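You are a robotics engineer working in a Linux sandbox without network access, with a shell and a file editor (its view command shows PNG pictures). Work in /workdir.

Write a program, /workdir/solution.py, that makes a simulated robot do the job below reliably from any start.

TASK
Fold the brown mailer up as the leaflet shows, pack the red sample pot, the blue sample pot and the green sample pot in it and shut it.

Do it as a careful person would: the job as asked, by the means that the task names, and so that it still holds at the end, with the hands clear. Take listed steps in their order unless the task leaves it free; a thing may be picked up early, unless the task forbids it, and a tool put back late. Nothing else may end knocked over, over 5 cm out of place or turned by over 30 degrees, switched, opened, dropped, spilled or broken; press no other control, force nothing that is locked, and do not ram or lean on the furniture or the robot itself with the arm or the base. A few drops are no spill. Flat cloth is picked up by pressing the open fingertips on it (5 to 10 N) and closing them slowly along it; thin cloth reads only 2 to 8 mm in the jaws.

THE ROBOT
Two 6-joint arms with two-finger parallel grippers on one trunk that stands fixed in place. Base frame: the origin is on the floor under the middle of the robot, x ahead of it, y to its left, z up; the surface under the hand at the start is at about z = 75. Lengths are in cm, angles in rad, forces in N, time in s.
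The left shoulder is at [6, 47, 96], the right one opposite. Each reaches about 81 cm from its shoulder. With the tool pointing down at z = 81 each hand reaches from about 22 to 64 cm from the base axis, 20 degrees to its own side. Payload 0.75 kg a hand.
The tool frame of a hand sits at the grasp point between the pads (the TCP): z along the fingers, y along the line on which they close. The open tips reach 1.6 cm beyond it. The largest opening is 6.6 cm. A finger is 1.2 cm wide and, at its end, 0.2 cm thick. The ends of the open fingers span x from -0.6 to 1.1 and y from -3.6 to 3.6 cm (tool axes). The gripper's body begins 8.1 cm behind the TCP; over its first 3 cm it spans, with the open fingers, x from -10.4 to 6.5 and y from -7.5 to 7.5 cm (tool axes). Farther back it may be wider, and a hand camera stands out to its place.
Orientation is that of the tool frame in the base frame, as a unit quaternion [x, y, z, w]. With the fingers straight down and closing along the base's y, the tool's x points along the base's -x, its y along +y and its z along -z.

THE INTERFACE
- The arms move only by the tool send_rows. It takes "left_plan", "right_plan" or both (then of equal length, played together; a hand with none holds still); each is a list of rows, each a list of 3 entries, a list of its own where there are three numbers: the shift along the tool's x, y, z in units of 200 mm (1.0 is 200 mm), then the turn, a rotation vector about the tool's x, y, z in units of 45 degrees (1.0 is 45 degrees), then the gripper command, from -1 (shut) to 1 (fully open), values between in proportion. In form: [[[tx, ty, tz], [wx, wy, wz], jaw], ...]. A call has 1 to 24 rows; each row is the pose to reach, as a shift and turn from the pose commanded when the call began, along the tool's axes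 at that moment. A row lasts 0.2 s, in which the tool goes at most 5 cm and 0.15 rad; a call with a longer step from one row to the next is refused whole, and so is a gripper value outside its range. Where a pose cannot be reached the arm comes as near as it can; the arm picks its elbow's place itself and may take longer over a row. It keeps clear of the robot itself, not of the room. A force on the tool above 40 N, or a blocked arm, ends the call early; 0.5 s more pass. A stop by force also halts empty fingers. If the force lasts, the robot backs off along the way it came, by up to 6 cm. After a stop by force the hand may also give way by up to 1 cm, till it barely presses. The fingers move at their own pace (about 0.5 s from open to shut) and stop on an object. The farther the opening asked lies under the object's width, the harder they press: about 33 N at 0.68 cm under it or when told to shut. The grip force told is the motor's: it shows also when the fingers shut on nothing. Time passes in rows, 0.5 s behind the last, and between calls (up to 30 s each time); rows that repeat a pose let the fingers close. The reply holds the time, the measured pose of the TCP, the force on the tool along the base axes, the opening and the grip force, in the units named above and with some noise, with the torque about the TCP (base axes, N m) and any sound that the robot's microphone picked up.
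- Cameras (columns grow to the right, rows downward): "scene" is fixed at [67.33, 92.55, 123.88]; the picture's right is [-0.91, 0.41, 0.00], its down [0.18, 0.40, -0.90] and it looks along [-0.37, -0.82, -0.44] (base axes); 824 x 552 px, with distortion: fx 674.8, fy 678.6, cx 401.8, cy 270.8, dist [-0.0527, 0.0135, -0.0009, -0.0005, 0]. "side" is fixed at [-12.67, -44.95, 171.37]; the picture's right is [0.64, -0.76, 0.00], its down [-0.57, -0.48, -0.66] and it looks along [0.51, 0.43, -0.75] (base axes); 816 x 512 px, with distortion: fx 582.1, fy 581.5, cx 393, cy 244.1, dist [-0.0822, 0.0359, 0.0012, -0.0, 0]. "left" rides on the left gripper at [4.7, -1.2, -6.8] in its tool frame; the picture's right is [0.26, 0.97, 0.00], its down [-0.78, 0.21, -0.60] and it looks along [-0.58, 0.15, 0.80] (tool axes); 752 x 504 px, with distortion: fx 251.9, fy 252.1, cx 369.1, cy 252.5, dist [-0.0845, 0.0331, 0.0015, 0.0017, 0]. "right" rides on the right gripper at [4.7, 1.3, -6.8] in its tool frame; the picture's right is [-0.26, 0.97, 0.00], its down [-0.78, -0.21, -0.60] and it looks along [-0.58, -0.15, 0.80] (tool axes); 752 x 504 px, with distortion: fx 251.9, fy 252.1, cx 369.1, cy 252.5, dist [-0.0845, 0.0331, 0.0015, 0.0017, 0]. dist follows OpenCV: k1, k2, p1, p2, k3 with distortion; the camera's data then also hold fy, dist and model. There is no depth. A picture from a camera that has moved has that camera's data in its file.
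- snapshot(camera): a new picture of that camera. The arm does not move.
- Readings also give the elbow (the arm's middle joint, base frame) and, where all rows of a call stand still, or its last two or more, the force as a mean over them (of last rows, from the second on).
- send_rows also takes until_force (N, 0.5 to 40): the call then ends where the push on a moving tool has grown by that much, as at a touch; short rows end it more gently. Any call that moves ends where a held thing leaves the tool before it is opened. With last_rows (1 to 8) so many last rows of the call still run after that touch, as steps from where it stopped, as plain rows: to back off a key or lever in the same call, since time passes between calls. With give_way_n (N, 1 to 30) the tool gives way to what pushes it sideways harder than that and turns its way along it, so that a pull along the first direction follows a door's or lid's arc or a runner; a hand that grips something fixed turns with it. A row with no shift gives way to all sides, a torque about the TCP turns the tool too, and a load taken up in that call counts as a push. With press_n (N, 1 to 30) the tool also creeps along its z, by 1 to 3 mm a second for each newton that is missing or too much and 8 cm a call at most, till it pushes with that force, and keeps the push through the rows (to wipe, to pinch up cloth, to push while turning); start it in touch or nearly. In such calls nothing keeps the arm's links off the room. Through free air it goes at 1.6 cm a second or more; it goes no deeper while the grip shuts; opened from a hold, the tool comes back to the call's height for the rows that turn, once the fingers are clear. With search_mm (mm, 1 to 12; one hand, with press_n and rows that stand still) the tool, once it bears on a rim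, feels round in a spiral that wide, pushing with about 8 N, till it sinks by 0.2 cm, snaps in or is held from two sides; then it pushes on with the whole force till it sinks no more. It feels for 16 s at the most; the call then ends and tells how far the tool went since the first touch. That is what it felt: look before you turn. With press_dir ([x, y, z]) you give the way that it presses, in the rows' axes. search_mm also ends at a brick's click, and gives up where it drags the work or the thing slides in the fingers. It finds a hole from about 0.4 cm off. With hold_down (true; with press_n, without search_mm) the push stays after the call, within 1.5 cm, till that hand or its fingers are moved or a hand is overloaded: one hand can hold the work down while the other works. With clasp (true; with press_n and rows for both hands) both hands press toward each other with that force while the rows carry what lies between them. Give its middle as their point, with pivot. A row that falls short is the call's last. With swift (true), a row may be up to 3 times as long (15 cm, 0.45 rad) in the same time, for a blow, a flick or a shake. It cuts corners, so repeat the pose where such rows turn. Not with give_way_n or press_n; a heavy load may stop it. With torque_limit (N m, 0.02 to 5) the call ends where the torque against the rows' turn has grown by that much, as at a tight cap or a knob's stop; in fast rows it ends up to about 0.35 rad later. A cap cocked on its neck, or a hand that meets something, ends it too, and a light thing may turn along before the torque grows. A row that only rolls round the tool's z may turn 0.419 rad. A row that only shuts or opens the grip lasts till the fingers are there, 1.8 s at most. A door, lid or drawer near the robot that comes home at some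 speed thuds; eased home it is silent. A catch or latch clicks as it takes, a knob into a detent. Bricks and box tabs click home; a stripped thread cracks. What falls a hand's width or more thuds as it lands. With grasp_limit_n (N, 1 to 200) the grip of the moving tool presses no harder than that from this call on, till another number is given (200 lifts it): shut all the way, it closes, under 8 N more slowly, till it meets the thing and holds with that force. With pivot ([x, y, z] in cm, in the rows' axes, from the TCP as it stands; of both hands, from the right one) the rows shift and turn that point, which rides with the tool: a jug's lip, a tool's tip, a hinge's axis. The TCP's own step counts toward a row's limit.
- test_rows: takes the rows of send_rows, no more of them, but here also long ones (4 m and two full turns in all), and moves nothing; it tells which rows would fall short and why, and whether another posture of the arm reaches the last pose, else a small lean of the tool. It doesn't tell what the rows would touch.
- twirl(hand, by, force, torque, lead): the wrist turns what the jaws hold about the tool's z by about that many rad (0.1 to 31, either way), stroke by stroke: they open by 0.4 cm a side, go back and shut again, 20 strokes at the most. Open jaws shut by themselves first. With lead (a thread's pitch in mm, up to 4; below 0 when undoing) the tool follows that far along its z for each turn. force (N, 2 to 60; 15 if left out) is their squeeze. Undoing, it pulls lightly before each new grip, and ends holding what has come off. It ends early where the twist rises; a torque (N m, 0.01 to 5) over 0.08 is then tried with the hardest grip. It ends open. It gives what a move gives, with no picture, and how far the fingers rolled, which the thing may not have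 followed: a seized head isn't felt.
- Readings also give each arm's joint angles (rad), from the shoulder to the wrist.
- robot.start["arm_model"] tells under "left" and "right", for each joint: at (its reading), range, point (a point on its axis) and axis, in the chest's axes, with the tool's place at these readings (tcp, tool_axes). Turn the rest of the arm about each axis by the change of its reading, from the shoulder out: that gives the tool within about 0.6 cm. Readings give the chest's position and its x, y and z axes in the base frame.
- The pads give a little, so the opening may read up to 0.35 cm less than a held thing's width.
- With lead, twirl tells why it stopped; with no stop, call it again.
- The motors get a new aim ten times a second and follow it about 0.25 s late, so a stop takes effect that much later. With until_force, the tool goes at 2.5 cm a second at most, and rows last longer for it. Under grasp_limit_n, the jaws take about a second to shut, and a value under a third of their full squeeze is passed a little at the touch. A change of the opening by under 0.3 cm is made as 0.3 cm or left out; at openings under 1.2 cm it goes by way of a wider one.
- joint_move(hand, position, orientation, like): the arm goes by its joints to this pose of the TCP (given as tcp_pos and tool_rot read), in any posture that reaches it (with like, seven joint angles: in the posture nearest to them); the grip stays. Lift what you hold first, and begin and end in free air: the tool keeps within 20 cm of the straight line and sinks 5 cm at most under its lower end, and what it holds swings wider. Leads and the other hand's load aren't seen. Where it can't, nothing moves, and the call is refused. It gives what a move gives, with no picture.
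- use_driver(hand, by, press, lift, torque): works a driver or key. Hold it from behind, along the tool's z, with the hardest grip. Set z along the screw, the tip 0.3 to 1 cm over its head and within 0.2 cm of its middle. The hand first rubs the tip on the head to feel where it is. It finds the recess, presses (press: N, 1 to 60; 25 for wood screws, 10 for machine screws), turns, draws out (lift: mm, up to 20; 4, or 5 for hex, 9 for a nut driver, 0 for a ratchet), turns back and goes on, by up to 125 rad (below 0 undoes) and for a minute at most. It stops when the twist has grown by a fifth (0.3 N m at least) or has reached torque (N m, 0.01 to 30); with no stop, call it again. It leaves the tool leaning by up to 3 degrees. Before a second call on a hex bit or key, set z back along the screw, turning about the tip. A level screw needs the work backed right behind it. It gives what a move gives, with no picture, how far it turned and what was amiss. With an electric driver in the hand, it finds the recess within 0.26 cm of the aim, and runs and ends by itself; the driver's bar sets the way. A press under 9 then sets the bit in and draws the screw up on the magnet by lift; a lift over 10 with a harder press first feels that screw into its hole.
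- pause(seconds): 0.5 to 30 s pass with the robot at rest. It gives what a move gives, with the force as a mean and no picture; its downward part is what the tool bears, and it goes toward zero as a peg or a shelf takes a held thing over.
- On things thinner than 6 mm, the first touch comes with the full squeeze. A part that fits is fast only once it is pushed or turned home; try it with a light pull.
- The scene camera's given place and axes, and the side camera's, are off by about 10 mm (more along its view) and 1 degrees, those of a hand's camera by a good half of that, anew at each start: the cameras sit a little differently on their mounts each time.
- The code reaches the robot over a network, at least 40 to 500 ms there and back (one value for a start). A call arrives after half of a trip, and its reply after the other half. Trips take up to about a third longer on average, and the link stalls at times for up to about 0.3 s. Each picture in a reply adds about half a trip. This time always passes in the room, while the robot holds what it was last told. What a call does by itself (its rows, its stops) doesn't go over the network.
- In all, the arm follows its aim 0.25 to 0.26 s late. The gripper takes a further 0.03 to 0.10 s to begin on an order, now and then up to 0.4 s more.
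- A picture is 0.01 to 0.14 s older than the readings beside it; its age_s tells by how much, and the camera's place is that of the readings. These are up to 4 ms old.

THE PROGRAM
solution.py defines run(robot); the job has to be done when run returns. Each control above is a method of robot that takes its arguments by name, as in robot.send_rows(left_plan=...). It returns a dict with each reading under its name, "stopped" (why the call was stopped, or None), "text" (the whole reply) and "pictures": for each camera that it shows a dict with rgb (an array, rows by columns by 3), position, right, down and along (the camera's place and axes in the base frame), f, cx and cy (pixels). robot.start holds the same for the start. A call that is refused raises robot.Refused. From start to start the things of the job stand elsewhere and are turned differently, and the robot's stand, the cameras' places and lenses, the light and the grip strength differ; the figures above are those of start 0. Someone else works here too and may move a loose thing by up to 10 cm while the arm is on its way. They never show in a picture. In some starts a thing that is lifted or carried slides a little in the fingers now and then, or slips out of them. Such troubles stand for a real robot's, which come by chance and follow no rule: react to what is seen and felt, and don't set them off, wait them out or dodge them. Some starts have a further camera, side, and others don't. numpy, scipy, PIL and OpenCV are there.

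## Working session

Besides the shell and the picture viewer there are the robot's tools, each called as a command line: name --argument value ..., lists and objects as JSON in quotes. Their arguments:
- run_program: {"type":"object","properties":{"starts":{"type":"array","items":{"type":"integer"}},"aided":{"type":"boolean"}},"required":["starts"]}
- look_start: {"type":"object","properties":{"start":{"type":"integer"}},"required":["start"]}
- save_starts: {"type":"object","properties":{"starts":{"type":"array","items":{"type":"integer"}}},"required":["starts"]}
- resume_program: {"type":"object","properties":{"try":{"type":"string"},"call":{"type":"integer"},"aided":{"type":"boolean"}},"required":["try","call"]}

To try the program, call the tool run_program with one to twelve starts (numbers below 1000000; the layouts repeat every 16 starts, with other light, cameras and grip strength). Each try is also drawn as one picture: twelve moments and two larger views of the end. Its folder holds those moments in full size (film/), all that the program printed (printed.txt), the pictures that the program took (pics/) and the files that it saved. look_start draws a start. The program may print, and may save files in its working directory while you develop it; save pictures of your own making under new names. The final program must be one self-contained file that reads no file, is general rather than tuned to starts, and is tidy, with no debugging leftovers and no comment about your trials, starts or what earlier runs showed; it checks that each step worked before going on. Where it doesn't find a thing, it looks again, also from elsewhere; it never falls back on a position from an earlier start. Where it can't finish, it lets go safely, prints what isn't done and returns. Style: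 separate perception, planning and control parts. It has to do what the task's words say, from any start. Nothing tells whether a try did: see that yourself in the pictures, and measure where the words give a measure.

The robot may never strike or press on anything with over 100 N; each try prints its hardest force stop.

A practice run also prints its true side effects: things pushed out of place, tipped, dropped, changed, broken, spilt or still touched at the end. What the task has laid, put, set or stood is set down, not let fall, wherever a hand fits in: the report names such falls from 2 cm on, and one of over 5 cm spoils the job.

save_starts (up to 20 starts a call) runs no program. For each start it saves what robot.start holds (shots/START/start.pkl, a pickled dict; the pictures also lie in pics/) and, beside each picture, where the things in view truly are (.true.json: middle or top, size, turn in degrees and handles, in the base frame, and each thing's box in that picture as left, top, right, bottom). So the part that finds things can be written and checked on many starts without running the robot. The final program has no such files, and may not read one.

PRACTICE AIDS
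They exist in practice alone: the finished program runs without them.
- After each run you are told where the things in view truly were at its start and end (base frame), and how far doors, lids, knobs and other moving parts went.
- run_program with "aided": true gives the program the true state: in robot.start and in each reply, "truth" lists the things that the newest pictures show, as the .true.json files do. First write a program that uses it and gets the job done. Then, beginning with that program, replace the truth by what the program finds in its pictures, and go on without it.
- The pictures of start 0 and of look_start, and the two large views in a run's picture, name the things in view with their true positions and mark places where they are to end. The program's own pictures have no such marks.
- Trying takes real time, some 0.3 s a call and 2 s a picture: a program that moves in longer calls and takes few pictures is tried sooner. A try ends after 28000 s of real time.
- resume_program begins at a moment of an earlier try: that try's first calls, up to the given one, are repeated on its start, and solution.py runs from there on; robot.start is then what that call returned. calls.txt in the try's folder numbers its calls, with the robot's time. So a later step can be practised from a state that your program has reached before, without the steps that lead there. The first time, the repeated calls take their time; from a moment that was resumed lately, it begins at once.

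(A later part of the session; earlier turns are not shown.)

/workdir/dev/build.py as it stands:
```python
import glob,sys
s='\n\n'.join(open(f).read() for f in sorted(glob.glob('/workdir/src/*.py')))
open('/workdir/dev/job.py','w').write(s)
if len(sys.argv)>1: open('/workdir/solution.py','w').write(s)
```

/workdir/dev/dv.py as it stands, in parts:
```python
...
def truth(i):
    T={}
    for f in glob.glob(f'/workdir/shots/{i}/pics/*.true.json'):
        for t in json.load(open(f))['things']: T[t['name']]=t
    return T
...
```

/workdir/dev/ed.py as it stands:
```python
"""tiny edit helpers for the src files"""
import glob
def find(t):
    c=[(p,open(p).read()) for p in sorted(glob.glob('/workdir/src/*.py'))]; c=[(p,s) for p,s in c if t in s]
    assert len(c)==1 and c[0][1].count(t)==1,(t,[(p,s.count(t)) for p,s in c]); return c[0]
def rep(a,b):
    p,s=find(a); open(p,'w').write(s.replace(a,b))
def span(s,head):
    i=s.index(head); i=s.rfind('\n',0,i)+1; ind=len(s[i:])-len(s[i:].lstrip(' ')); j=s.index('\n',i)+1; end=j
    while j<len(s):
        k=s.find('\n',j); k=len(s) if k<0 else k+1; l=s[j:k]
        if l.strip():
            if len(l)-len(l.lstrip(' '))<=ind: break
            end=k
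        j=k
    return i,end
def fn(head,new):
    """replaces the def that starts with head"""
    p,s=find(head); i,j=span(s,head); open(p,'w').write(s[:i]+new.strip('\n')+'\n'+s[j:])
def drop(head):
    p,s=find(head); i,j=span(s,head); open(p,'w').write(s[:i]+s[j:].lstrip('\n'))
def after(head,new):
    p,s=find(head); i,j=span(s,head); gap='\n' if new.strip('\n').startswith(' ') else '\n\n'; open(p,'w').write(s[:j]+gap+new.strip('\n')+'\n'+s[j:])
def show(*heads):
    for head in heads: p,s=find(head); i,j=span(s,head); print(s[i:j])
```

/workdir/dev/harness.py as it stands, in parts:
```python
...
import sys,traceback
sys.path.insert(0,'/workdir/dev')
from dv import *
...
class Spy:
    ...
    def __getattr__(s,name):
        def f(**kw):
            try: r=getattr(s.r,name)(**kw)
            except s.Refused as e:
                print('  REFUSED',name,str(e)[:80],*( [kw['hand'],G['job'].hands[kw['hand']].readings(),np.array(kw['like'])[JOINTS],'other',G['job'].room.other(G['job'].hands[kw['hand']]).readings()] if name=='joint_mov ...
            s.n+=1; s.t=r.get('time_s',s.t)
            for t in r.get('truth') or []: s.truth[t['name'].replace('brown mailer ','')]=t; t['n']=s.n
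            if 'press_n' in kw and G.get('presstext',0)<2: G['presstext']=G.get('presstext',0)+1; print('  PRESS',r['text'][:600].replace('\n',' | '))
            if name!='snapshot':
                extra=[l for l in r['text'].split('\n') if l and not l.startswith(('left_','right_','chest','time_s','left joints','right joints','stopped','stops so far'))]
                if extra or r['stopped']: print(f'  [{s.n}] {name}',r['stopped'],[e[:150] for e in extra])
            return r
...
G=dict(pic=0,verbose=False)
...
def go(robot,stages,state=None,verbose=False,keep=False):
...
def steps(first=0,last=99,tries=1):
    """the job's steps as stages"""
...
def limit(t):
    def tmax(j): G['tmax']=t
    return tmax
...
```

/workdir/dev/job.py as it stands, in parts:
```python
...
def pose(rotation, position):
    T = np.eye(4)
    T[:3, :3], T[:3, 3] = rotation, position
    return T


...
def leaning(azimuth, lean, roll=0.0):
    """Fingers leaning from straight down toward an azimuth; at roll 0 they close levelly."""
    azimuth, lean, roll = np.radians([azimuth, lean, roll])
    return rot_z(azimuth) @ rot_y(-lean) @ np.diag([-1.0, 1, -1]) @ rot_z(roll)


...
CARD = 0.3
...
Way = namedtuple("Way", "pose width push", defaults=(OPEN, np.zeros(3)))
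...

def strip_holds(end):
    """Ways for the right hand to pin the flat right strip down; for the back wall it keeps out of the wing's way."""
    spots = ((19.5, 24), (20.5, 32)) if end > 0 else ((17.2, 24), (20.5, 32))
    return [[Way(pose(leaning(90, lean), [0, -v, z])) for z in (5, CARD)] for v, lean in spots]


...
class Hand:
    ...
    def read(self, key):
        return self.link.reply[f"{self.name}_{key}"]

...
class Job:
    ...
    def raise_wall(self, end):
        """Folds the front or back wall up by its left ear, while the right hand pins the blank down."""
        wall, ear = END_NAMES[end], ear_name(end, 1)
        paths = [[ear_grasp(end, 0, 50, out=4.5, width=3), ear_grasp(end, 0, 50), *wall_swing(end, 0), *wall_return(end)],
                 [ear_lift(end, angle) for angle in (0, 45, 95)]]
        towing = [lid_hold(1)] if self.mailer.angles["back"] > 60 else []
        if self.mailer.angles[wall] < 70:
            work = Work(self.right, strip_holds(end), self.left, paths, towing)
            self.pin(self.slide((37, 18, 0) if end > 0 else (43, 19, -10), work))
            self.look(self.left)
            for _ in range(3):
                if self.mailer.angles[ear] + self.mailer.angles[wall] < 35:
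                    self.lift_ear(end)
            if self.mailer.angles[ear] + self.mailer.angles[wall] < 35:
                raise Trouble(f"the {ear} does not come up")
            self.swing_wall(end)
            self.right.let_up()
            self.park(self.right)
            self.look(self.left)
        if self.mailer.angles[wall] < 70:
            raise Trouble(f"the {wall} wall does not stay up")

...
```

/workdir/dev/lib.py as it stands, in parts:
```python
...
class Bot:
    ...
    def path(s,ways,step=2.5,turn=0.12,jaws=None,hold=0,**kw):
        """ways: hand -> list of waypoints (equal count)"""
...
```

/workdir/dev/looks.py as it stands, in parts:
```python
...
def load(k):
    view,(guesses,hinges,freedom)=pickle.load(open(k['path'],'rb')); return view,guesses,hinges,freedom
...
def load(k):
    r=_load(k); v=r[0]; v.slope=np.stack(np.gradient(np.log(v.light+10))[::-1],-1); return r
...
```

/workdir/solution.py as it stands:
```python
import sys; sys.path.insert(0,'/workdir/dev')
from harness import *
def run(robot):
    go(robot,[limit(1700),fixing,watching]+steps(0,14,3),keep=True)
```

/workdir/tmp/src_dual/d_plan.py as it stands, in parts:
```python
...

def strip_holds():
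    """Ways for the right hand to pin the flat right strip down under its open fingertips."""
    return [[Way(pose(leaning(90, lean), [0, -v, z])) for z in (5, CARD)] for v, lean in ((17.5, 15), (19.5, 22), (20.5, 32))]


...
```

```bash
cd /workdir; cat > tmp/e1.py <<'E'
import sys; sys.path.insert(0,'/workdir/dev')
from ed import *
rep("spots = ((19.5, 24), (20.5, 32)) if end > 0 else ((17.2, 24), (20.5, 32))\n    return [[Way(pose(leaning(90, lean), [0, -v, z])) for z in (5, CARD)] for v, lean in spots]",
    "return [[Way(pose(leaning(90, lean), [0, -v, z])) for z in (5, CARD)] for v, lean in ((19.5, 24), (20.5, 32))]")
rep('''def strip_holds(end):
    """Ways for the right hand to pin the flat right strip down; for the back wall it keeps out of the wing's way."""''','''def strip_holds():
    """Ways for the right hand to pin the flat right strip down, out of the way of the lid's wing."""''')
rep("strip_holds(end), self.left","strip_holds(), self.left")
E
python3 tmp/e1.py; grep -n "strip_holds" src/*.py dev/*.py | grep -v "dev/job.py"
python3 - <<'E'
s=open('/workdir/dev/harness.py').read()
s=s.replace("""            for t in r.get('truth') or []: s.truth""","""            for t in r.get('truth') or []:
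                o=s.truth.get(t['name'])
                if o and 'centre' in t and 'centre' in o and 'mailer' not in t['name'] and np.linalg.norm(np.subtract(t['centre'],o['centre']))>1.0 and not G.get('carrying'): print(f"  [{s.n}] MOVED",t['name'],o['centre'],t['centre'])
            for t in r.get('truth') or []: s.truth""")
s+='''
_put=job.Job.put_pot
def put_pot(j,*a):
    G['carrying']=True
    try: _put(j,*a)
    finally: G['carrying']=False
job.Job.put_pot=put_pot
'''
open('/workdir/dev/harness.py','w').write(s)
E
python3 dev/build.py; python3 -c "
import sys; sys.path.insert(0,'/workdir/dev')
import harness; print('ok')"
ls shots | head -30; python3 - <<'E'
import json,glob
f=sorted(glob.glob('/workdir/shots/0/pics/*.true.json'))
for g in f[:4]:
    for t in json.load(open(g)) if isinstance(json.load(open(g)),list) else json.load(open(g))['things']:
        if 'mailer ' not in t['name']: print(g[-22:],{k:v for k,v in t.items() if k!='box'})
E
```

```text
src/d_plan.py:456:def strip_holds():
src/f_job.py:312:            work = Work(self.right, strip_holds(), self.left, paths, towing)
ok
0
1
10
11
12
13
14
15
2
3
4
5
6
7
8
9
ics/000_left.true.json {'name': 'brown mailer', 'centre': [29.0, 29.6, 75.1], 'size': [18.6, 11.8, 0.3], 'yaw': -120.0, 'tilt': 0, 'foot_top_z': [75.0, 75.3]}
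ics/000_left.true.json {'name': 'red sample pot', 'centre': [24.1, -0.9, 77.2], 'size': [3.8, 3.8, 3.4], 'yaw': -91.0, 'tilt': 0, 'foot_top_z': [75.5, 78.9]}
ics/000_left.true.json {'name': 'blue sample pot', 'centre': [31.6, -1.0, 77.2], 'size': [3.8, 3.8, 3.4], 'yaw': -91.0, 'tilt': 0, 'foot_top_z': [75.5, 78.9]}
ics/000_left.true.json {'name': 'green sample pot', 'centre': [39.1, -1.2, 77.2], 'size': [3.8, 3.8, 3.4], 'yaw': -91.0, 'tilt': 0, 'foot_top_z': [75.5, 78.9]}
ics/000_left.true.json {'name': 'sample board', 'centre': [31.6, -1.0, 75.2], 'size': [9.0, 25.0, 0.5], 'yaw': -91.0, 'tilt': 0, 'foot_top_z': [75.0, 75.5]}
ics/000_left.true.json {'name': 'old toothbrush', 'centre': [43.0, -21.0, 75.8], 'size': [19.0, 1.5, 1.7], 'yaw': -86.0, 'tilt': 0, 'foot_top_z': [75.0, 76.7], 'handles': [[42.7, -17.2, 75.4]]}
cs/000_right.true.json {'name': 'brown mailer', 'centre': [29.0, 29.6, 75.1], 'size': [18.6, 11.8, 0.3], 'yaw': -120.0, 'tilt': 0, 'foot_top_z': [75.0, 75.3]}
cs/000_right.true.json {'name': 'red sample pot', 'centre': [24.1, -0.9, 77.2], 'size': [3.8, 3.8, 3.4], 'yaw': -91.0, 'tilt': 0, 'foot_top_z': [75.5, 78.9]}
cs/000_right.true.json {'name': 'blue sample pot', 'centre': [31.6, -1.0, 77.2], 'size': [3.8, 3.8, 3.4], 'yaw': -91.0, 'tilt': 0, 'foot_top_z': [75.5, 78.9]}
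cs/000_right.true.json {'name': 'green sample pot', 'centre': [39.1, -1.2, 77.2], 'size': [3.8, 3.8, 3.4], 'yaw': -91.0, 'tilt': 0, 'foot_top_z': [75.5, 78.9]}
cs/000_right.true.json {'name': 'sample board', 'centre': [31.6, -1.0, 75.2], 'size': [9.0, 25.0, 0.5], 'yaw': -91.0, 'tilt': 0, 'foot_top_z': [75.0, 75.5]}
cs/000_right.true.json {'name': 'old toothbrush', 'centre': [43.0, -21.0, 75.8], 'size': [19.0, 1.5, 1.7], 'yaw': -86.0, 'tilt': 0, 'foot_top_z': [75.0, 76.7], 'handles': [[42.7, -17.2, 75.4]]}
cs/000_scene.true.json {'name': 'brown mailer', 'centre': [29.0, 29.6, 75.1], 'size': [18.6, 11.8, 0.3], 'yaw': -120.0, 'tilt': 0, 'foot_top_z': [75.0, 75.3]}
cs/000_scene.true.json {'name': 'red sample pot', 'centre': [24.1, -0.9, 77.2], 'size': [3.8, 3.8, 3.4], 'yaw': -91.0, 'tilt': 0, 'foot_top_z': [75.5, 78.9]}
cs/000_scene.true.json {'name': 'blue sample pot', 'centre': [31.6, -1.0, 77.2], 'size': [3.8, 3.8, 3.4], 'yaw': -91.0, 'tilt': 0, 'foot_top_z': [75.5, 78.9]}
cs/000_scene.true.json {'name': 'green sample pot', 'centre': [39.1, -1.2, 77.2], 'size': [3.8, 3.8, 3.4], 'yaw': -91.0, 'tilt': 0, 'foot_top_z': [75.5, 78.9]}
cs/000_scene.true.json {'name': 'sample board', 'centre': [31.6, -1.0, 75.2], 'size': [9.0, 25.0, 0.5], 'yaw': -91.0, 'tilt': 0, 'foot_top_z': [75.0, 75.5]}
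cs/000_scene.true.json {'name': 'old toothbrush', 'centre': [43.0, -21.0, 75.8], 'size': [19.0, 1.5, 1.7], 'yaw': -86.0, 'tilt': 0, 'foot_top_z': [75.0, 76.7], 'handles': [[42.7, -17.2, 75.4]]}
ics/000_side.true.json {'name': 'brown mailer', 'centre': [29.0, 29.6, 75.1], 'size': [18.6, 11.8, 0.3], 'yaw': -120.0, 'tilt': 0, 'foot_top_z': [75.0, 75.3]}
ics/000_side.true.json {'name': 'red sample pot', 'centre': [24.1, -0.9, 77.2], 'size': [3.8, 3.8, 3.4], 'yaw': -91.0, 'tilt': 0, 'foot_top_z': [75.5, 78.9]}
ics/000_side.true.json {'name': 'blue sample pot', 'centre': [31.6, -1.0, 77.2], 'size': [3.8, 3.8, 3.4], 'yaw': -91.0, 'tilt': 0, 'foot_top_z': [75.5, 78.9]}
ics/000_side.true.json {'name': 'green sample pot', 'centre': [39.1, -1.2, 77.2], 'size': [3.8, 3.8, 3.4], 'yaw': -91.0, 'tilt': 0, 'foot_top_z': [75.5, 78.9]}
ics/000_side.true.json {'name': 'sample board', 'centre': [31.6, -1.0, 75.2], 'size': [9.0, 25.0, 0.5], 'yaw': -91.0, 'tilt': 0, 'foot_top_z': [75.0, 75.5]}
ics/000_side.true.json {'name': 'old toothbrush', 'centre': [43.0, -21.0, 75.8], 'size': [19.0, 1.5, 1.7], 'yaw': -86.0, 'tilt': 0, 'foot_top_z': [75.0, 76.7], 'handles': [[42.7, -17.2, 75.4]]}
```

```bash
cd /workdir; cat > solution.py <<'E'
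import sys; sys.path.insert(0,'/workdir/dev')
from harness import *
def run(robot):
    go(robot,[limit(1900),watching]+steps(0,14,3),keep=True)
E
```

```text
(no output)
```

run_program --starts '[80,81,82,83,86,88,89,90,92,93,94,95]' --aided true

```text
start 80: the program ran to its end; ended at 1557 s after 850 calls; force stops 0; side effects: none; picture: runs/076_start80/film.png
truly, at the start (base frame, cm): brown mailer middle [29.0, 29.5, 75.1], turned -120.0 degrees; red sample pot middle [24.1, -0.9, 77.2], turned -91.0 degrees; brown mailer inside top [29.3, 29.3, 75.3], turned -120.0 degrees; blue sample pot middle [31.6, -1.0, 77.2], turned -91.0 degrees; green sample pot middle [39.1, -1.2, 77.2], turned -91.0 degrees; sample board middle [31.6, -1.0, 75.2], turned -91.0 degrees; brown mailer right lid wing middle [39.3, 11.4, 75.1], turned to 0.0 degrees (shut 90.0, open 0.0); brown mailer right back ear middle [30.9, 15.0, 75.1], turned to 0.0 degrees (shut 90.0, open 0.0); brown mailer left outer wall middle [35.2, 40.4, 75.1], turned to -0.0 degrees (shut 90.0, open 0.0); old toothbrush middle [43.0, -21.0, 75.8], turned -86.0 degrees; brown mailer left wall top middle [36.9, 43.4, 75.1], turned to 0.0 degrees (shut 90.0, open 0.0); brown mailer left front ear middle [27.0, 44.1, 75.1], turned to -0.0 degrees (shut 90.0, open 0.0); brown mailer right inner wall middle [19.3, 12.7, 75.1], turned to 0.0 degrees (shut 90.0, open 0.0); brown mailer left inner wall middle [38.6, 46.4, 75.1], turned to 0.0 degrees (shut 90.0, open 0.0); brown mailer right wall top middle [21.0, 15.7, 75.1], turned to 0.0 degrees (shut 90.0, open 0.0); brown mailer left back ear middle [42.5, 35.2, 75.1], turned to 0.0 degrees (shut 90.0, open 0.0)
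truly, at the end (base frame, cm): brown mailer middle [35.4, 22.6, 75.1], turned -94.0 degrees; green sample pot middle [34.3, 22.5, 77.0], turned -71.0 degrees; spray bottle trigger middle [43.0, -35.8, 97.5], turned to -0.0 degrees (shut 0.0, open 20.0); brown mailer left wall top middle [36.0, 31.6, 81.5], turned to 80.8 degrees (shut 90.0, open 0.0); brown mailer left front ear middle [32.7, 31.8, 78.2], turned to 89.5 degrees (shut 90.0, open 0.0); brown mailer left outer wall middle [36.1, 31.9, 78.3], turned to 89.6 degrees (shut 90.0, open 0.0); brown mailer left inner wall middle [36.0, 31.2, 78.5], turned to 98.5 degrees (shut 90.0, open 0.0); brown mailer left lid wing middle [36.0, 30.3, 79.0], turned to 103.1 degrees (shut 90.0, open 0.0); brown mailer left back ear middle [39.2, 31.4, 78.1], turned to 89.5 degrees (shut 90.0, open 0.0); old toothbrush middle [43.0, -21.0, 75.8], turned -86.0 degrees; spray bottle middle [46.5, -37.0, 88.5], turned -20.0 degrees; brown mailer lid middle [35.4, 22.6, 81.3], turned to 90.5 degrees (shut 90.0, open 0.0); brown mailer front wall middle [29.5, 23.0, 78.3], turned to 89.2 degrees (shut 90.0, open 0.0); brown mailer tuck flap middle [29.8, 23.0, 78.3], turned to 89.1 degrees (shut 90.0, open 0.0); sample board middle [31.6, -1.1, 75.2], turned -91.0 degrees; brown mailer back wall middle [41.2, 22.2, 78.3], turned to 91.2 degrees (shut 90.0, open 0.0)
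truly, parts that move: brown mailer right lid wing turns from 90 (shut) to 0 (open) degrees: 0 at the start, 0 to 172 on the way, 103.1 at the end; brown mailer right back ear turns from 90 (shut) to 0 (open) degrees: 0 at the start, -34.8 to 165.1 on the way, 89.5 at the end; brown mailer left outer wall turns from 90 (shut) to 0 (open) degrees: -0 at the start, -0 to 90.5 on the way, 89.6 at the end; brown mailer left wall top turns from 90 (shut) to 0 (open) degrees: 0 at the start, -0.1 to 98.6 on the way, 80.8 at the end; brown mailer left front ear turns from 90 (shut) to 0 (open) degrees: -0 at the start, -31.2 to 160.7 on the way, 89.5 at the end; brown mailer right inner wall turns from 90 (shut) to 0 (open) degrees: 0 at the start, -0.1 to 109.4 on the way, 97.5 at the end; brown mailer left inner wall turns from 90 (shut) to 0 (open) degrees: 0 at the start, 0 to 109.4 on the way, 98.5 at the end; brown mailer right wall top turns from 90 (shut) to 0 (open) degrees: 0 at the start, -0.8 to 98 on the way, 81.8 at the end

start 81: the program ran to its end; ended at 1659 s after 1001 calls; force stops 0; side effects: none; picture: runs/076_start81/film.png
truly, at the start (base frame, cm): brown mailer middle [33.2, 17.3, 75.1], turned -108.0 degrees; red sample pot middle [36.7, -25.7, 77.2], turned 13.0 degrees; brown mailer inside top [33.5, 17.2, 75.3], turned -108.0 degrees; blue sample pot middle [35.0, -18.4, 77.2], turned 13.0 degrees; green sample pot middle [33.2, -11.1, 77.2], turned 13.0 degrees; sample board middle [35.0, -18.4, 75.2], turned 13.0 degrees; brown mailer right inner wall middle [27.1, -1.1, 75.1], turned to 0.0 degrees (shut 90.0, open 0.0); brown mailer front wall middle [24.6, 20.1, 75.1], turned to 0.0 degrees (shut 90.0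, open 0.0); brown mailer right wall top middle [28.1, 2.1, 75.1], turned to 0.0 degrees (shut 90.0, open 0.0); brown mailer right back ear middle [38.0, 3.5, 75.1], turned to 0.0 degrees (shut 90.0, open 0.0); brown mailer back wall middle [41.8, 14.4, 75.1], turned to -0.0 degrees (shut 90.0, open 0.0); brown mailer right outer wall middle [29.2, 5.4, 75.1], turned to -0.0 degrees (shut 90.0, open 0.0); brown mailer right front ear middle [21.0, 9.1, 75.1], turned to -0.0 degrees (shut 90.0, open 0.0); brown mailer left outer wall middle [37.1, 29.2, 75.1], turned to -0.0 degrees (shut 90.0, open 0.0); brown mailer right lid wing middle [46.9, 1.6, 75.1], turned to 0.0 degrees (shut 90.0, open 0.0); brown mailer left front ear middle [28.3, 31.1, 75.1], turned to -0.0 degrees (shut 90.0, open 0.0)
truly, at the end (base frame, cm): brown mailer middle [36.2, 15.1, 75.1], turned -75.0 degrees; red sample pot middle [41.0, 11.7, 77.0], turned -18.0 degrees; brown mailer inside top [36.6, 15.2, 75.3], turned -75.0 degrees; blue sample pot middle [39.0, 19.4, 77.0], turned 3.0 degrees; green sample pot middle [40.0, 15.5, 77.0], turned 22.0 degrees; brown mailer left lid wing middle [36.7, 26.0, 86.8], turned to 18.1 degrees (shut 90.0, open 0.0); sample board middle [35.0, -18.5, 75.2], turned 13.0 degrees; brown mailer left wall top middle [33.9, 23.8, 81.4], turned to 93.6 degrees (shut 90.0, open 0.0); brown mailer left outer wall middle [33.8, 24.1, 78.3], turned to 89.6 degrees (shut 90.0, open 0.0); brown mailer left front ear middle [30.7, 22.9, 78.2], turned to 89.5 degrees (shut 90.0, open 0.0); brown mailer left inner wall middle [34.0, 23.4, 78.3], turned to 85.8 degrees (shut 90.0, open 0.0); brown mailer left back ear middle [37.0, 24.6, 78.1], turned to 89.5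 degrees (shut 90.0, open 0.0); spray bottle trigger middle [48.1, -45.7, 97.5], turned to -0.0 degrees (shut 0.0, open 20.0); brown mailer tuck flap middle [35.7, 14.9, 92.4], turned to 72.3 degrees (shut 90.0, open 0.0); brown mailer right lid wing middle [42.7, 5.9, 87.0], turned to 1.5 degrees (shut 90.0, open 0.0); old toothbrush middle [48.0, -31.0, 75.8], turned -86.0 degrees
truly, parts that move: brown mailer right inner wall turns from 90 (shut) to 0 (open) degrees: 0 at the start, -0.2 to 109.5 on the way, 97 at the end; brown mailer front wall turns from 90 (shut) to 0 (open) degrees: 0 at the start, 0 to 149 on the way, 90.2 at the end; brown mailer right wall top turns from 90 (shut) to 0 (open) degrees: 0 at the start, -0.8 to 98.5 on the way, 82.3 at the end; brown mailer right back ear turns from 90 (shut) to 0 (open) degrees: 0 at the start, -32.4 to 158.4 on the way, 89.5 at the end; brown mailer back wall turns from 90 (shut) to 0 (open) degrees: -0 at the start, -0.2 to 149 on the way, 91 at the end; brown mailer right outer wall turns from 90 (shut) to 0 (open) degrees: -0 at the start, -12.3 to 90.6 on the way, 89.6 at the end; brown mailer right front ear turns from 90 (shut) to 0 (open) degrees: -0 at the start, -31 to 161.4 on the way, 89.5 at the end; brown mailer left outer wall turns from 90 (shut) to 0 (open) degrees: -0 at the start, -0 to 90.5 on the way, 89.6 at the end

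start 82: the program ran to its end; ended at 1389 s after 819 calls; force stops 0; side effects: none; picture: runs/076_start82/film.png
truly, at the start (base frame, cm): brown mailer middle [34.0, 26.7, 75.1], turned -91.0 degrees; red sample pot middle [35.1, -16.3, 77.2], turned -5.0 degrees; brown mailer inside top [34.4, 26.7, 75.3], turned -91.0 degrees; blue sample pot middle [35.7, -8.8, 77.2], turned -5.0 degrees; green sample pot middle [36.3, -1.3, 77.2], turned -5.0 degrees; brown mailer back wall middle [43.1, 26.6, 75.1], turned to -0.0 degrees (shut 90.0, open 0.0); brown mailer left outer wall middle [34.2, 39.2, 75.1], turned to -0.0 degrees (shut 90.0, open 0.0); brown mailer front wall middle [25.0, 26.8, 75.1], turned to 0.0 degrees (shut 90.0, open 0.0); brown mailer left back ear middle [43.1, 38.2, 75.1], turned to 0.0 degrees (shut 90.0, open 0.0); brown mailer left wall top middle [34.2, 42.7, 75.1], turned to 0.0 degrees (shut 90.0, open 0.0); brown mailer left front ear middle [25.2, 38.4, 75.1], turned to -0.0 degrees (shut 90.0, open 0.0); brown mailer right outer wall middle [33.8, 14.2, 75.1], turned to -0.0 degrees (shut 90.0, open 0.0); brown mailer right back ear middle [42.8, 15.0, 75.1], turned to 0.0 degrees (shut 90.0, open 0.0); brown mailer left inner wall middle [34.2, 46.1, 75.1], turned to 0.0 degrees (shut 90.0, open 0.0); brown mailer lid middle [51.9, 26.5, 75.1], turned to -0.0 degrees (shut 90.0, open 0.0); brown mailer right front ear middle [24.9, 15.2, 75.1], turned to -0.0 degrees (shut 90.0, open 0.0)
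truly, at the end (base frame, cm): brown mailer middle [34.5, 16.2, 75.1], turned -89.0 degrees; red sample pot middle [37.3, 12.9, 77.0], turned 38.0 degrees; brown mailer inside top [34.9, 16.2, 75.3], turned -89.0 degrees; blue sample pot middle [37.7, 19.6, 77.0], turned 38.0 degrees; green sample pot middle [33.6, 16.3, 77.0], turned 17.0 degrees; spray bottle trigger middle [48.1, -35.7, 97.5], turned to -0.0 degrees (shut 0.0, open 20.0); brown mailer left wall top middle [34.4, 25.2, 81.5], turned to 80.9 degrees (shut 90.0, open 0.0); brown mailer left front ear middle [31.1, 25.2, 78.2], turned to 89.5 degrees (shut 90.0, open 0.0); sample board middle [35.7, -9.2, 75.2], turned -4.0 degrees; brown mailer left outer wall middle [34.4, 25.5, 78.3], turned to 89.6 degrees (shut 90.0, open 0.0); brown mailer left inner wall middle [34.4, 24.8, 78.5], turned to 98.4 degrees (shut 90.0, open 0.0); brown mailer left lid wing middle [34.5, 23.8, 78.9], turned to 103.1 degrees (shut 90.0, open 0.0); brown mailer left back ear middle [37.6, 25.2, 78.1], turned to 89.5 degrees (shut 90.0, open 0.0); old toothbrush middle [48.0, -21.0, 75.8], turned -86.0 degrees; spray bottle middle [51.5, -37.0, 88.5], turned -20.0 degrees; brown mailer right wall top middle [34.6, 7.2, 81.5], turned to 80.9 degrees (shut 90.0, open 0.0)
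truly, parts that move: brown mailer back wall turns from 90 (shut) to 0 (open) degrees: -0 at the start, -0.1 to 101.4 on the way, 91.1 at the end; brown mailer left outer wall turns from 90 (shut) to 0 (open) degrees: -0 at the start, -0 to 90.5 on the way, 89.6 at the end; brown mailer front wall turns from 90 (shut) to 0 (open) degrees: 0 at the start, 0 to 149.4 on the way, 89.3 at the end; brown mailer left back ear turns from 90 (shut) to 0 (open) degrees: 0 at the start, -31.6 to 158.3 on the way, 89.5 at the end; brown mailer left wall top turns from 90 (shut) to 0 (open) degrees: 0 at the start, -0.1 to 98.8 on the way, 80.9 at the end; brown mailer left front ear turns from 90 (shut) to 0 (open) degrees: -0 at the start, -30.6 to 161.1 on the way, 89.5 at the end; brown mailer right outer wall turns from 90 (shut) to 0 (open) degrees: -0 at the start, -13.8 to 90.6 on the way, 89.6 at the end; brown mailer right back ear turns from 90 (shut) to 0 (open) degrees: 0 at the start, -34.3 to 165.5 on the way, 89.5 at the end

start 83: the program ran to its end; ended at 1141 s after 655 calls; force stops 0; side effects: none; picture: runs/076_start83/film.png
truly, at the start (base frame, cm): brown mailer middle [41.7, 22.1, 75.1], turned -90.0 degrees; red sample pot middle [27.2, -13.0, 77.2], turned -84.0 degrees; brown mailer inside top [42.1, 22.1, 75.3], turned -90.0 degrees; blue sample pot middle [34.6, -12.2, 77.2], turned -84.0 degrees; green sample pot middle [42.1, -11.4, 77.2], turned -84.0 degrees; sample board middle [34.6, -12.2, 75.2], turned -84.0 degrees; brown mailer right inner wall middle [41.7, 2.7, 75.1], turned to 0.0 degrees (shut 90.0, open 0.0); brown mailer front wall middle [32.7, 22.1, 75.1], turned to 0.0 degrees (shut 90.0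, open 0.0); brown mailer right front ear middle [32.8, 10.4, 75.1], turned to -0.0 degrees (shut 90.0, open 0.0); brown mailer right wall top middle [41.7, 6.1, 75.1], turned to 0.0 degrees (shut 90.0, open 0.0); brown mailer left front ear middle [32.7, 33.7, 75.1], turned to -0.0 degrees (shut 90.0, open 0.0); brown mailer right outer wall middle [41.7, 9.6, 75.1], turned to -0.0 degrees (shut 90.0, open 0.0); old toothbrush middle [48.0, -31.0, 75.8], turned -86.0 degrees; spray bottle trigger middle [48.0, -45.8, 97.5], turned to -0.0 degrees (shut 0.0, open 20.0); brown mailer left outer wall middle [41.6, 34.6, 75.1], turned to -0.0 degrees (shut 90.0, open 0.0); brown mailer back wall middle [50.7, 22.1, 75.1], turned to -0.0 degrees (shut 90.0, open 0.0)
truly, at the end (base frame, cm): brown mailer middle [36.8, 15.1, 75.1], turned -88.0 degrees; red sample pot middle [27.2, -13.0, 77.2], turned -84.0 degrees; brown mailer inside top [37.2, 15.1, 75.3], turned -88.0 degrees; blue sample pot middle [34.6, -12.2, 77.2], turned -84.0 degrees; green sample pot middle [42.1, -11.4, 77.2], turned -84.0 degrees; brown mailer left lid wing middle [42.3, 25.8, 87.3], turned to -0.2 degrees (shut 90.0, open 0.0); sample board middle [34.6, -12.2, 75.2], turned -84.0 degrees; brown mailer left wall top middle [36.5, 24.1, 81.5], turned to 80.6 degrees (shut 90.0, open 0.0); brown mailer left front ear middle [33.3, 24.0, 78.2], turned to 89.5 degrees (shut 90.0, open 0.0); brown mailer left outer wall middle [36.5, 24.5, 78.3], turned to 89.6 degrees (shut 90.0, open 0.0); brown mailer left inner wall middle [36.6, 23.8, 78.5], turned to 98.6 degrees (shut 90.0, open 0.0); spray bottle trigger middle [48.0, -45.8, 97.5], turned to -0.0 degrees (shut 0.0, open 20.0); brown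 mailer right lid wing middle [42.9, 4.8, 87.3], turned to 1.0 degrees (shut 90.0, open 0.0); brown mailer left back ear middle [39.8, 24.2, 78.1], turned to 89.5 degrees (shut 90.0, open 0.0); brown mailer tuck flap middle [42.5, 15.3, 95.7], turned to -0.0 degrees (shut 90.0, open 0.0); brown mailer right wall top middle [37.1, 6.1, 81.5], turned to 81.0 degrees (shut 90.0, open 0.0)
truly, parts that move: brown mailer right inner wall turns from 90 (shut) to 0 (open) degrees: 0 at the start, -0.2 to 109.1 on the way, 98.3 at the end; brown mailer front wall turns from 90 (shut) to 0 (open) degrees: 0 at the start, 0 to 149.5 on the way, 90.1 at the end; brown mailer right front ear turns from 90 (shut) to 0 (open) degrees: -0 at the start, -33.6 to 164.8 on the way, 89.5 at the end; brown mailer right wall top turns from 90 (shut) to 0 (open) degrees: 0 at the start, -0.8 to 98.2 on the way, 81 at the end; brown mailer left front ear turns from 90 (shut) to 0 (open) degrees: -0 at the start, -29.9 to 164.5 on the way, 89.5 at the end; brown mailer right outer wall turns from 90 (shut) to 0 (open) degrees: -0 at the start, -13 to 90.7 on the way, 89.6 at the end; spray bottle trigger turns from 0 (shut) to 20 (open) degrees: -0 at the start, -0 to -0 on the way, -0 at the end; brown mailer left outer wall turns from 90 (shut) to 0 (open) degrees: -0 at the start, -0 to 90.4 on the way, 89.6 at the end

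start 86: the program ran to its end; ended at 1519 s after 819 calls; force stops 0; side effects: none; picture: runs/076_start86/film.png
truly, at the start (base frame, cm): brown mailer middle [42.1, 24.4, 75.1], turned -87.0 degrees; red sample pot middle [30.0, -5.5, 77.2], turned -96.0 degrees; brown mailer inside top [42.5, 24.5, 75.3], turned -87.0 degrees; blue sample pot middle [37.4, -6.3, 77.2], turned -96.0 degrees; green sample pot middle [44.9, -7.1, 77.2], turned -96.0 degrees; brown mailer left outer wall middle [41.4, 36.9, 75.1], turned to -0.0 degrees (shut 90.0, open 0.0); brown mailer left front ear middle [32.5, 35.6, 75.1], turned to -0.0 degrees (shut 90.0, open 0.0); brown mailer front wall middle [33.0, 24.0, 75.1], turned to 0.0 degrees (shut 90.0, open 0.0); brown mailer left wall top middle [41.2, 40.4, 75.1], turned to 0.0 degrees (shut 90.0, open 0.0); brown mailer left inner wall middle [41.0, 43.8, 75.1], turned to 0.0 degrees (shut 90.0, open 0.0); brown mailer left back ear middle [50.3, 36.5, 75.1], turned to 0.0 degrees (shut 90.0, open 0.0); sample board middle [37.4, -6.3, 75.2], turned -96.0 degrees; brown mailer back wall middle [51.1, 24.9, 75.1], turned to -0.0 degrees (shut 90.0, open 0.0); brown mailer right front ear middle [33.8, 12.4, 75.1], turned to -0.0 degrees (shut 90.0, open 0.0); brown mailer right outer wall middle [42.7, 12.0, 75.1], turned to -0.0 degrees (shut 90.0, open 0.0); brown mailer right inner wall middle [43.1, 5.1, 75.1], turned to 0.0 degrees (shut 90.0, open 0.0)
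truly, at the end (base frame, cm): brown mailer middle [35.4, 19.3, 75.1], turned -86.0 degrees; red sample pot middle [38.0, 16.2, 77.0], turned -50.0 degrees; brown mailer inside top [35.8, 19.3, 75.3], turned -86.0 degrees; blue sample pot middle [37.8, 22.8, 77.0], turned -53.0 degrees; green sample pot middle [34.1, 18.7, 77.0], turned -93.0 degrees; brown mailer left wall top middle [34.7, 28.3, 81.5], turned to 80.6 degrees (shut 90.0, open 0.0); brown mailer left front ear middle [31.4, 28.1, 78.2], turned to 89.5 degrees (shut 90.0, open 0.0); brown mailer left outer wall middle [34.7, 28.6, 78.3], turned to 89.6 degrees (shut 90.0, open 0.0); brown mailer left inner wall middle [34.7, 27.9, 78.5], turned to 98.6 degrees (shut 90.0, open 0.0); spray bottle trigger middle [48.1, -40.7, 97.5], turned to -0.0 degrees (shut 0.0, open 20.0); brown mailer left lid wing middle [34.8, 27.0, 78.9], turned to 103.1 degrees (shut 90.0, open 0.0); sample board middle [37.5, -6.4, 75.2], turned -95.0 degrees; brown mailer lid middle [35.4, 19.3, 81.2], turned to 91.1 degrees (shut 90.0, open 0.0); old toothbrush middle [48.0, -26.0, 75.8], turned -86.0 degrees; brown mailer front wall middle [29.4, 18.9, 78.3], turned to 89.2 degrees (shut 90.0, open 0.0); brown mailer tuck flap middle [29.7, 18.9, 78.2], turned to 88.5 degrees (shut 90.0, open 0.0)
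truly, parts that move: brown mailer left outer wall turns from 90 (shut) to 0 (open) degrees: -0 at the start, -0.1 to 90.5 on the way, 89.6 at the end; brown mailer left front ear turns from 90 (shut) to 0 (open) degrees: -0 at the start, -30.9 to 164.8 on the way, 89.5 at the end; brown mailer front wall turns from 90 (shut) to 0 (open) degrees: 0 at the start, 0 to 104.7 on the way, 89.2 at the end; brown mailer left wall top turns from 90 (shut) to 0 (open) degrees: 0 at the start, -0.1 to 99 on the way, 80.6 at the end; brown mailer left inner wall turns from 90 (shut) to 0 (open) degrees: 0 at the start, 0 to 109.7 on the way, 98.6 at the end; brown mailer left back ear turns from 90 (shut) to 0 (open) degrees: 0 at the start, -31 to 161.1 on the way, 89.5 at the end; brown mailer back wall turns from 90 (shut) to 0 (open) degrees: -0 at the start, -0.1 to 101.9 on the way, 91.2 at the end; brown mailer right front ear turns from 90 (shut) to 0 (open) degrees: -0 at the start, -33.8 to 163 on the way, 89.5 at the end

start 88: the program ran to its end; ended at 1392 s after 701 calls; force stops 0; side effects: none; picture: runs/076_start88/film.png
truly, at the start (base frame, cm): brown mailer middle [41.7, 24.4, 75.1], turned -51.0 degrees; red sample pot middle [28.3, 0.1, 77.2], turned -95.0 degrees; brown mailer inside top [42.0, 24.7, 75.3], turned -51.0 degrees; blue sample pot middle [35.7, -0.6, 77.2], turned -95.0 degrees; green sample pot middle [43.2, -1.3, 77.2], turned -95.0 degrees; sample board middle [35.7, -0.6, 75.2], turned -95.0 degrees; brown mailer right front ear middle [42.1, 9.8, 75.1], turned to -0.0 degrees (shut 90.0, open 0.0); brown mailer left outer wall middle [33.8, 34.1, 75.1], turned to -0.0 degrees (shut 90.0, open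 0.0); brown mailer left wall top middle [31.6, 36.8, 75.1], turned to 0.0 degrees (shut 90.0, open 0.0); brown mailer left back ear middle [41.2, 39.1, 75.1], turned to 0.0 degrees (shut 90.0, open 0.0); brown mailer left front ear middle [27.4, 27.8, 75.1], turned to -0.0 degrees (shut 90.0, open 0.0); brown mailer left inner wall middle [29.4, 39.5, 75.1], turned to 0.0 degrees (shut 90.0, open 0.0); brown mailer back wall middle [48.7, 30.1, 75.1], turned to -0.0 degrees (shut 90.0, open 0.0); brown mailer front wall middle [34.7, 18.7, 75.1], turned to 0.0 degrees (shut 90.0, open 0.0); brown mailer right wall top middle [51.8, 12.0, 75.1], turned to 0.0 degrees (shut 90.0, open 0.0); brown mailer right outer wall middle [49.6, 14.7, 75.1], turned to -0.0 degrees (shut 90.0, open 0.0)
truly, at the end (base frame, cm): brown mailer middle [34.5, 21.3, 75.1], turned -97.0 degrees; red sample pot middle [28.3, 0.1, 77.2], turned -95.0 degrees; brown mailer inside top [34.9, 21.3, 75.3], turned -97.0 degrees; blue sample pot middle [35.7, -0.7, 77.2], turned -94.0 degrees; green sample pot middle [43.2, -1.3, 77.2], turned -95.0 degrees; brown mailer left lid wing middle [41.6, 31.1, 87.3], turned to -0.6 degrees (shut 90.0, open 0.0); brown mailer left wall top middle [35.5, 30.3, 81.5], turned to 80.0 degrees (shut 90.0, open 0.0); spray bottle trigger middle [48.0, -35.8, 97.5], turned to -0.0 degrees (shut 0.0, open 20.0); brown mailer left front ear middle [32.3, 30.7, 78.2], turned to 89.5 degrees (shut 90.0, open 0.0); brown mailer tuck flap middle [40.3, 20.7, 95.7], turned to 0.0 degrees (shut 90.0, open 0.0); brown mailer left outer wall middle [35.6, 30.6, 78.3], turned to 89.6 degrees (shut 90.0, open 0.0); brown mailer left inner wall middle [35.5, 29.9,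 78.5], turned to 99.2 degrees (shut 90.0, open 0.0); brown mailer left back ear middle [38.8, 29.9, 78.2], turned to 89.5 degrees (shut 90.0, open 0.0); brown mailer lid middle [40.3, 20.7, 87.2], turned to -0.1 degrees (shut 90.0, open 0.0); brown mailer front wall middle [28.6, 22.0, 78.3], turned to 90.0 degrees (shut 90.0, open 0.0); old toothbrush middle [48.0, -21.0, 75.8], turned -86.0 degrees
truly, parts that move: brown mailer right front ear turns from 90 (shut) to 0 (open) degrees: -0 at the start, -33.7 to 160 on the way, 89.5 at the end; brown mailer left outer wall turns from 90 (shut) to 0 (open) degrees: -0 at the start, -0 to 90.5 on the way, 89.6 at the end; brown mailer left wall top turns from 90 (shut) to 0 (open) degrees: 0 at the start, 0 to 98.1 on the way, 80 at the end; brown mailer left back ear turns from 90 (shut) to 0 (open) degrees: 0 at the start, -31.6 to 158.4 on the way, 89.5 at the end; brown mailer left front ear turns from 90 (shut) to 0 (open) degrees: -0 at the start, -30.6 to 159.6 on the way, 89.5 at the end; brown mailer left inner wall turns from 90 (shut) to 0 (open) degrees: 0 at the start, 0 to 111.2 on the way, 99.2 at the end; brown mailer back wall turns from 90 (shut) to 0 (open) degrees: -0 at the start, -0.1 to 96.3 on the way, 90.1 at the end; brown mailer front wall turns from 90 (shut) to 0 (open) degrees: 0 at the start, 0 to 97.3 on the way, 90 at the end

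start 89: the program ran to its end; ended at 1630 s after 834 calls; force stops 0; side effects: none; picture: runs/076_start89/film.png
truly, at the start (base frame, cm): brown mailer middle [32.8, 16.7, 75.1], turned -61.0 degrees; red sample pot middle [28.0, -11.3, 77.2], turned -93.0 degrees; brown mailer inside top [33.1, 16.9, 75.3], turned -61.0 degrees; blue sample pot middle [35.5, -11.8, 77.2], turned -93.0 degrees; green sample pot middle [43.0, -12.2, 77.2], turned -93.0 degrees; brown mailer lid middle [48.4, 25.4, 75.1], turned to -0.0 degrees (shut 90.0, open 0.0); brown mailer back wall middle [40.7, 21.1, 75.1], turned to -0.0 degrees (shut 90.0, open 0.0); brown mailer left lid wing middle [43.3, 34.7, 75.1], turned to 0.0 degrees (shut 90.0, open 0.0); brown mailer left back ear middle [34.9, 31.2, 75.1], turned to 0.0 degrees (shut 90.0, open 0.0); sample board middle [35.5, -11.8, 75.2], turned -93.0 degrees; brown mailer tuck flap middle [55.9, 29.6, 75.1], turned to -0.0 degrees (shut 90.0, open 0.0); brown mailer right lid wing middle [53.7, 16.3, 75.1], turned to 0.0 degrees (shut 90.0, open 0.0); brown mailer right back ear middle [46.2, 10.9, 75.1], turned to 0.0 degrees (shut 90.0, open 0.0); brown mailer left outer wall middle [26.7, 27.6, 75.1], turned to -0.0 degrees (shut 90.0, open 0.0); brown mailer right front ear middle [30.7, 2.2, 75.1], turned to -0.0 degrees (shut 90.0, open 0.0); blue cold water paddle middle [75.0, 24.8, 95.0], turned to -0.0 degrees (shut 0.0, open 20.0)
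truly, at the end (base frame, cm): brown mailer middle [36.7, 15.4, 75.1], turned -87.0 degrees; red sample pot middle [39.5, 12.4, 77.0], turned -51.0 degrees; brown mailer inside top [37.1, 15.5, 75.3], turned -87.0 degrees; blue sample pot middle [39.3, 19.2, 77.0], turned -111.0 degrees; green sample pot middle [35.3, 15.7, 77.0], turned -113.0 degrees; sample board middle [35.5, -11.8, 75.2], turned -93.0 degrees; brown mailer left wall top middle [36.3, 24.5, 81.5], turned to 80.6 degrees (shut 90.0, open 0.0); brown mailer left outer wall middle [36.3, 24.8, 78.3], turned to 89.6 degrees (shut 90.0, open 0.0); brown mailer left inner wall middle [36.4, 24.1, 78.5], turned to 98.6 degrees (shut 90.0, open 0.0); brown mailer left lid wing middle [36.4, 23.1, 78.9], turned to 103.1 degrees (shut 90.0, open 0.0); spray bottle trigger middle [48.1, -45.7, 97.5], turned to -0.0 degrees (shut 0.0, open 20.0); brown mailer left back ear middle [39.5, 24.6, 78.1], turned to 89.5 degrees (shut 90.0, open 0.0); old toothbrush middle [48.0, -31.0, 75.8], turned -86.0 degrees; brown mailer right wall top middle [37.2, 6.4, 81.5], turned to 81.5 degrees (shut 90.0, open 0.0); brown mailer right front ear middle [33.8, 6.3, 78.2], turned to 89.5 degrees (shut 90.0, open 0.0); brown mailer right outer wall middle [37.2, 6.1, 78.3], turned to 89.6 degrees (shut 90.0, open 0.0)
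truly, parts that move: brown mailer lid turns from 90 (shut) to 0 (open) degrees: -0 at the start, -4.8 to 91.1 on the way, 91.1 at the end; brown mailer back wall turns from 90 (shut) to 0 (open) degrees: -0 at the start, -0.1 to 103.4 on the way, 91.2 at the end; brown mailer left lid wing turns from 90 (shut) to 0 (open) degrees: 0 at the start, -19.5 to 172 on the way, 103.1 at the end; brown mailer left back ear turns from 90 (shut) to 0 (open) degrees: 0 at the start, -31 to 161.7 on the way, 89.5 at the end; brown mailer tuck flap turns from 90 (shut) to 0 (open) degrees: -0 at the start, -1.4 to 131.9 on the way, 88.5 at the end; brown mailer right lid wing turns from 90 (shut) to 0 (open) degrees: 0 at the start, 0 to 172 on the way, 103.1 at the end; brown mailer right back ear turns from 90 (shut) to 0 (open) degrees: 0 at the start, -36 to 162.9 on the way, 89.5 at the end; brown mailer left outer wall turns from 90 (shut) to 0 (open) degrees: -0 at the start, -0 to 90.5 on the way, 89.6 at the end

start 90: the program ran to its end; ended at 1519 s after 785 calls; force stops 0; side effects: none; picture: runs/076_start90/film.png
truly, at the start (base frame, cm): brown mailer middle [26.6, 32.2, 75.1], turned -101.0 degrees; red sample pot middle [33.6, -3.0, 77.2], turned 175.0 degrees; brown mailer inside top [27.0, 32.1, 75.3], turned -101.0 degrees; blue sample pot middle [33.0, -10.4, 77.2], turned 175.0 degrees; green sample pot middle [32.4, -17.9, 77.2], turned 175.0 degrees; brown mailer left back ear middle [37.6, 41.8, 75.1], turned to 0.0 degrees (shut 90.0, open 0.0); sample board middle [33.0, -10.4, 75.2], turned 175.0 degrees; brown mailer left lid wing middle [46.3, 39.0, 75.1], turned to 0.0 degrees (shut 90.0, open 0.0); brown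 mailer back wall middle [35.5, 30.4, 75.1], turned to -0.0 degrees (shut 90.0, open 0.0); brown mailer left outer wall middle [29.0, 44.4, 75.1], turned to -0.0 degrees (shut 90.0, open 0.0); brown mailer left wall top middle [29.7, 47.9, 75.1], turned to 0.0 degrees (shut 90.0, open 0.0); brown mailer lid middle [44.2, 28.7, 75.1], turned to -0.0 degrees (shut 90.0, open 0.0); brown mailer left inner wall middle [30.4, 51.2, 75.1], turned to 0.0 degrees (shut 90.0, open 0.0); red hot water paddle middle [70.4, 40.1, 95.0], turned to -0.0 degrees (shut 0.0, open 20.0); brown mailer right inner wall middle [22.8, 13.1, 75.1], turned to 0.0 degrees (shut 90.0, open 0.0); brown mailer left front ear middle [20.1, 45.3, 75.1], turned to -0.0 degrees (shut 90.0, open 0.0)
truly, at the end (base frame, cm): brown mailer middle [36.3, 14.4, 75.1], turned -91.0 degrees; red sample pot middle [38.9, 11.0, 77.0], turned 177.0 degrees; blue sample pot middle [39.0, 17.5, 77.0], turned -122.0 degrees; green sample pot middle [35.1, 14.3, 77.0], turned -162.0 degrees; spray bottle trigger middle [43.0, -40.8, 97.5], turned to -0.0 degrees (shut 0.0, open 20.0); sample board middle [33.0, -10.9, 75.2], turned 175.0 degrees; brown mailer left wall top middle [36.4, 23.4, 81.5], turned to 80.7 degrees (shut 90.0, open 0.0); old toothbrush middle [43.0, -26.0, 75.8], turned -86.0 degrees; brown mailer left front ear middle [33.1, 23.5, 78.2], turned to 89.5 degrees (shut 90.0, open 0.0); brown mailer left outer wall middle [36.4, 23.8, 78.3], turned to 89.6 degrees (shut 90.0, open 0.0); brown mailer left inner wall middle [36.4, 23.1, 78.5], turned to 98.5 degrees (shut 90.0, open 0.0); brown mailer left lid wing middle [36.4, 22.1, 78.9], turned to 103.1 degrees (shut 90.0, open 0.0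); brown mailer left back ear middle [39.6, 23.4, 78.1], turned to 89.5 degrees (shut 90.0, open 0.0); brown mailer right wall top middle [36.2, 5.4, 81.5], turned to 81.6 degrees (shut 90.0, open 0.0); spray bottle middle [46.5, -42.0, 88.5], turned -20.0 degrees; brown mailer right outer wall middle [36.2, 5.1, 78.3], turned to 89.6 degrees (shut 90.0, open 0.0)
truly, parts that move: brown mailer left back ear turns from 90 (shut) to 0 (open) degrees: 0 at the start, -31.1 to 157.4 on the way, 89.5 at the end; brown mailer left lid wing turns from 90 (shut) to 0 (open) degrees: 0 at the start, -15.3 to 172 on the way, 103.1 at the end; brown mailer back wall turns from 90 (shut) to 0 (open) degrees: -0 at the start, -0.1 to 150 on the way, 91.2 at the end; brown mailer left outer wall turns from 90 (shut) to 0 (open) degrees: -0 at the start, -0 to 90.5 on the way, 89.6 at the end; brown mailer left wall top turns from 90 (shut) to 0 (open) degrees: 0 at the start, 0 to 99.3 on the way, 80.7 at the end; brown mailer lid turns from 90 (shut) to 0 (open) degrees: -0 at the start, -5.8 to 91.1 on the way, 91.1 at the end; brown mailer left inner wall turns from 90 (shut) to 0 (open) degrees: 0 at the start, 0 to 110.5 on the way, 98.5 at the end; red hot water paddle turns from 0 (shut) to 20 (open) degrees: -0 at the start, -0 to -0 on the way, -0 at the end

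start 92: the program ran to its end; ended at 1566 s after 811 calls; force stops 0; side effects: none; picture: runs/076_start92/film.png
truly, at the start (base frame, cm): brown mailer middle [37.7, 11.9, 75.1], turned -83.0 degrees; red sample pot middle [27.1, -22.8, 77.2], turned -87.0 degrees; brown mailer inside top [38.1, 12.0, 75.3], turned -83.0 degrees; blue sample pot middle [34.6, -22.5, 77.2], turned -87.0 degrees; green sample pot middle [42.1, -22.1, 77.2], turned -87.0 degrees; brown mailer front wall middle [28.8, 10.9, 75.1], turned to 0.0 degrees (shut 90.0, open 0.0); brown mailer right front ear middle [30.2, -0.7, 75.1], turned to -0.0 degrees (shut 90.0, open 0.0); brown mailer right outer wall middle [39.2, -0.5, 75.1], turned to -0.0 degrees (shut 90.0, open 0.0); brown mailer back wall middle [46.8, 13.0, 75.1], turned to -0.0 degrees (shut 90.0, open 0.0); brown mailer right wall top middle [39.6, -4.0, 75.1], turned to 0.0 degrees (shut 90.0, open 0.0); brown mailer left front ear middle [27.5, 22.4, 75.1], turned to -0.0 degrees (shut 90.0, open 0.0); brown mailer left outer wall middle [36.3, 24.3, 75.1], turned to -0.0 degrees (shut 90.0, open 0.0); brown mailer right back ear middle [48.0, 1.4, 75.1], turned to 0.0 degrees (shut 90.0, open 0.0); brown mailer right inner wall middle [40.0, -7.4, 75.1], turned to 0.0 degrees (shut 90.0, open 0.0); brown mailer left wall top middle [35.9, 27.8, 75.1], turned to 0.0 degrees (shut 90.0, open 0.0); brown mailer left back ear middle [45.3, 24.5, 75.1], turned to 0.0 degrees (shut 90.0, open 0.0)
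truly, at the end (base frame, cm): brown mailer middle [35.7, 16.5, 75.1], turned -87.0 degrees; red sample pot middle [38.5, 13.2, 77.0], turned -125.0 degrees; brown mailer inside top [36.1, 16.5, 75.3], turned -87.0 degrees; blue sample pot middle [37.8, 20.2, 77.0], turned -104.0 degrees; green sample pot middle [34.3, 16.4, 77.0], turned -82.0 degrees; sample board middle [34.6, -22.4, 75.2], turned -87.0 degrees; brown mailer left wall top middle [35.2, 25.5, 81.5], turned to 81.0 degrees (shut 90.0, open 0.0); brown mailer left front ear middle [31.9, 25.3, 78.2], turned to 89.5 degrees (shut 90.0, open 0.0); brown mailer left outer wall middle [35.2, 25.8, 78.3], turned to 89.6 degrees (shut 90.0, open 0.0); brown mailer left inner wall middle [35.2, 25.1, 78.5], turned to 98.3 degrees (shut 90.0, open 0.0); brown mailer left lid wing middle [35.3, 24.1, 78.9], turned to 103.1 degrees (shut 90.0, open 0.0); brown mailer left back ear middle [38.4, 25.6, 78.1], turned to 89.5 degrees (shut 90.0, open 0.0); brown mailer right wall top middle [36.1, 7.5, 81.5], turned to 81.3 degrees (shut 90.0, open 0.0); brown mailer lid middle [35.7, 16.5, 81.2], turned to 91.1 degrees (shut 90.0, open 0.0); brown mailer right front ear middle [32.8, 7.3, 78.2], turned to 89.5 degrees (shut 90.0, open 0.0); brown mailer front wall middle [29.7, 16.2, 78.3], turned to 89.2 degrees (shut 90.0, open 0.0)
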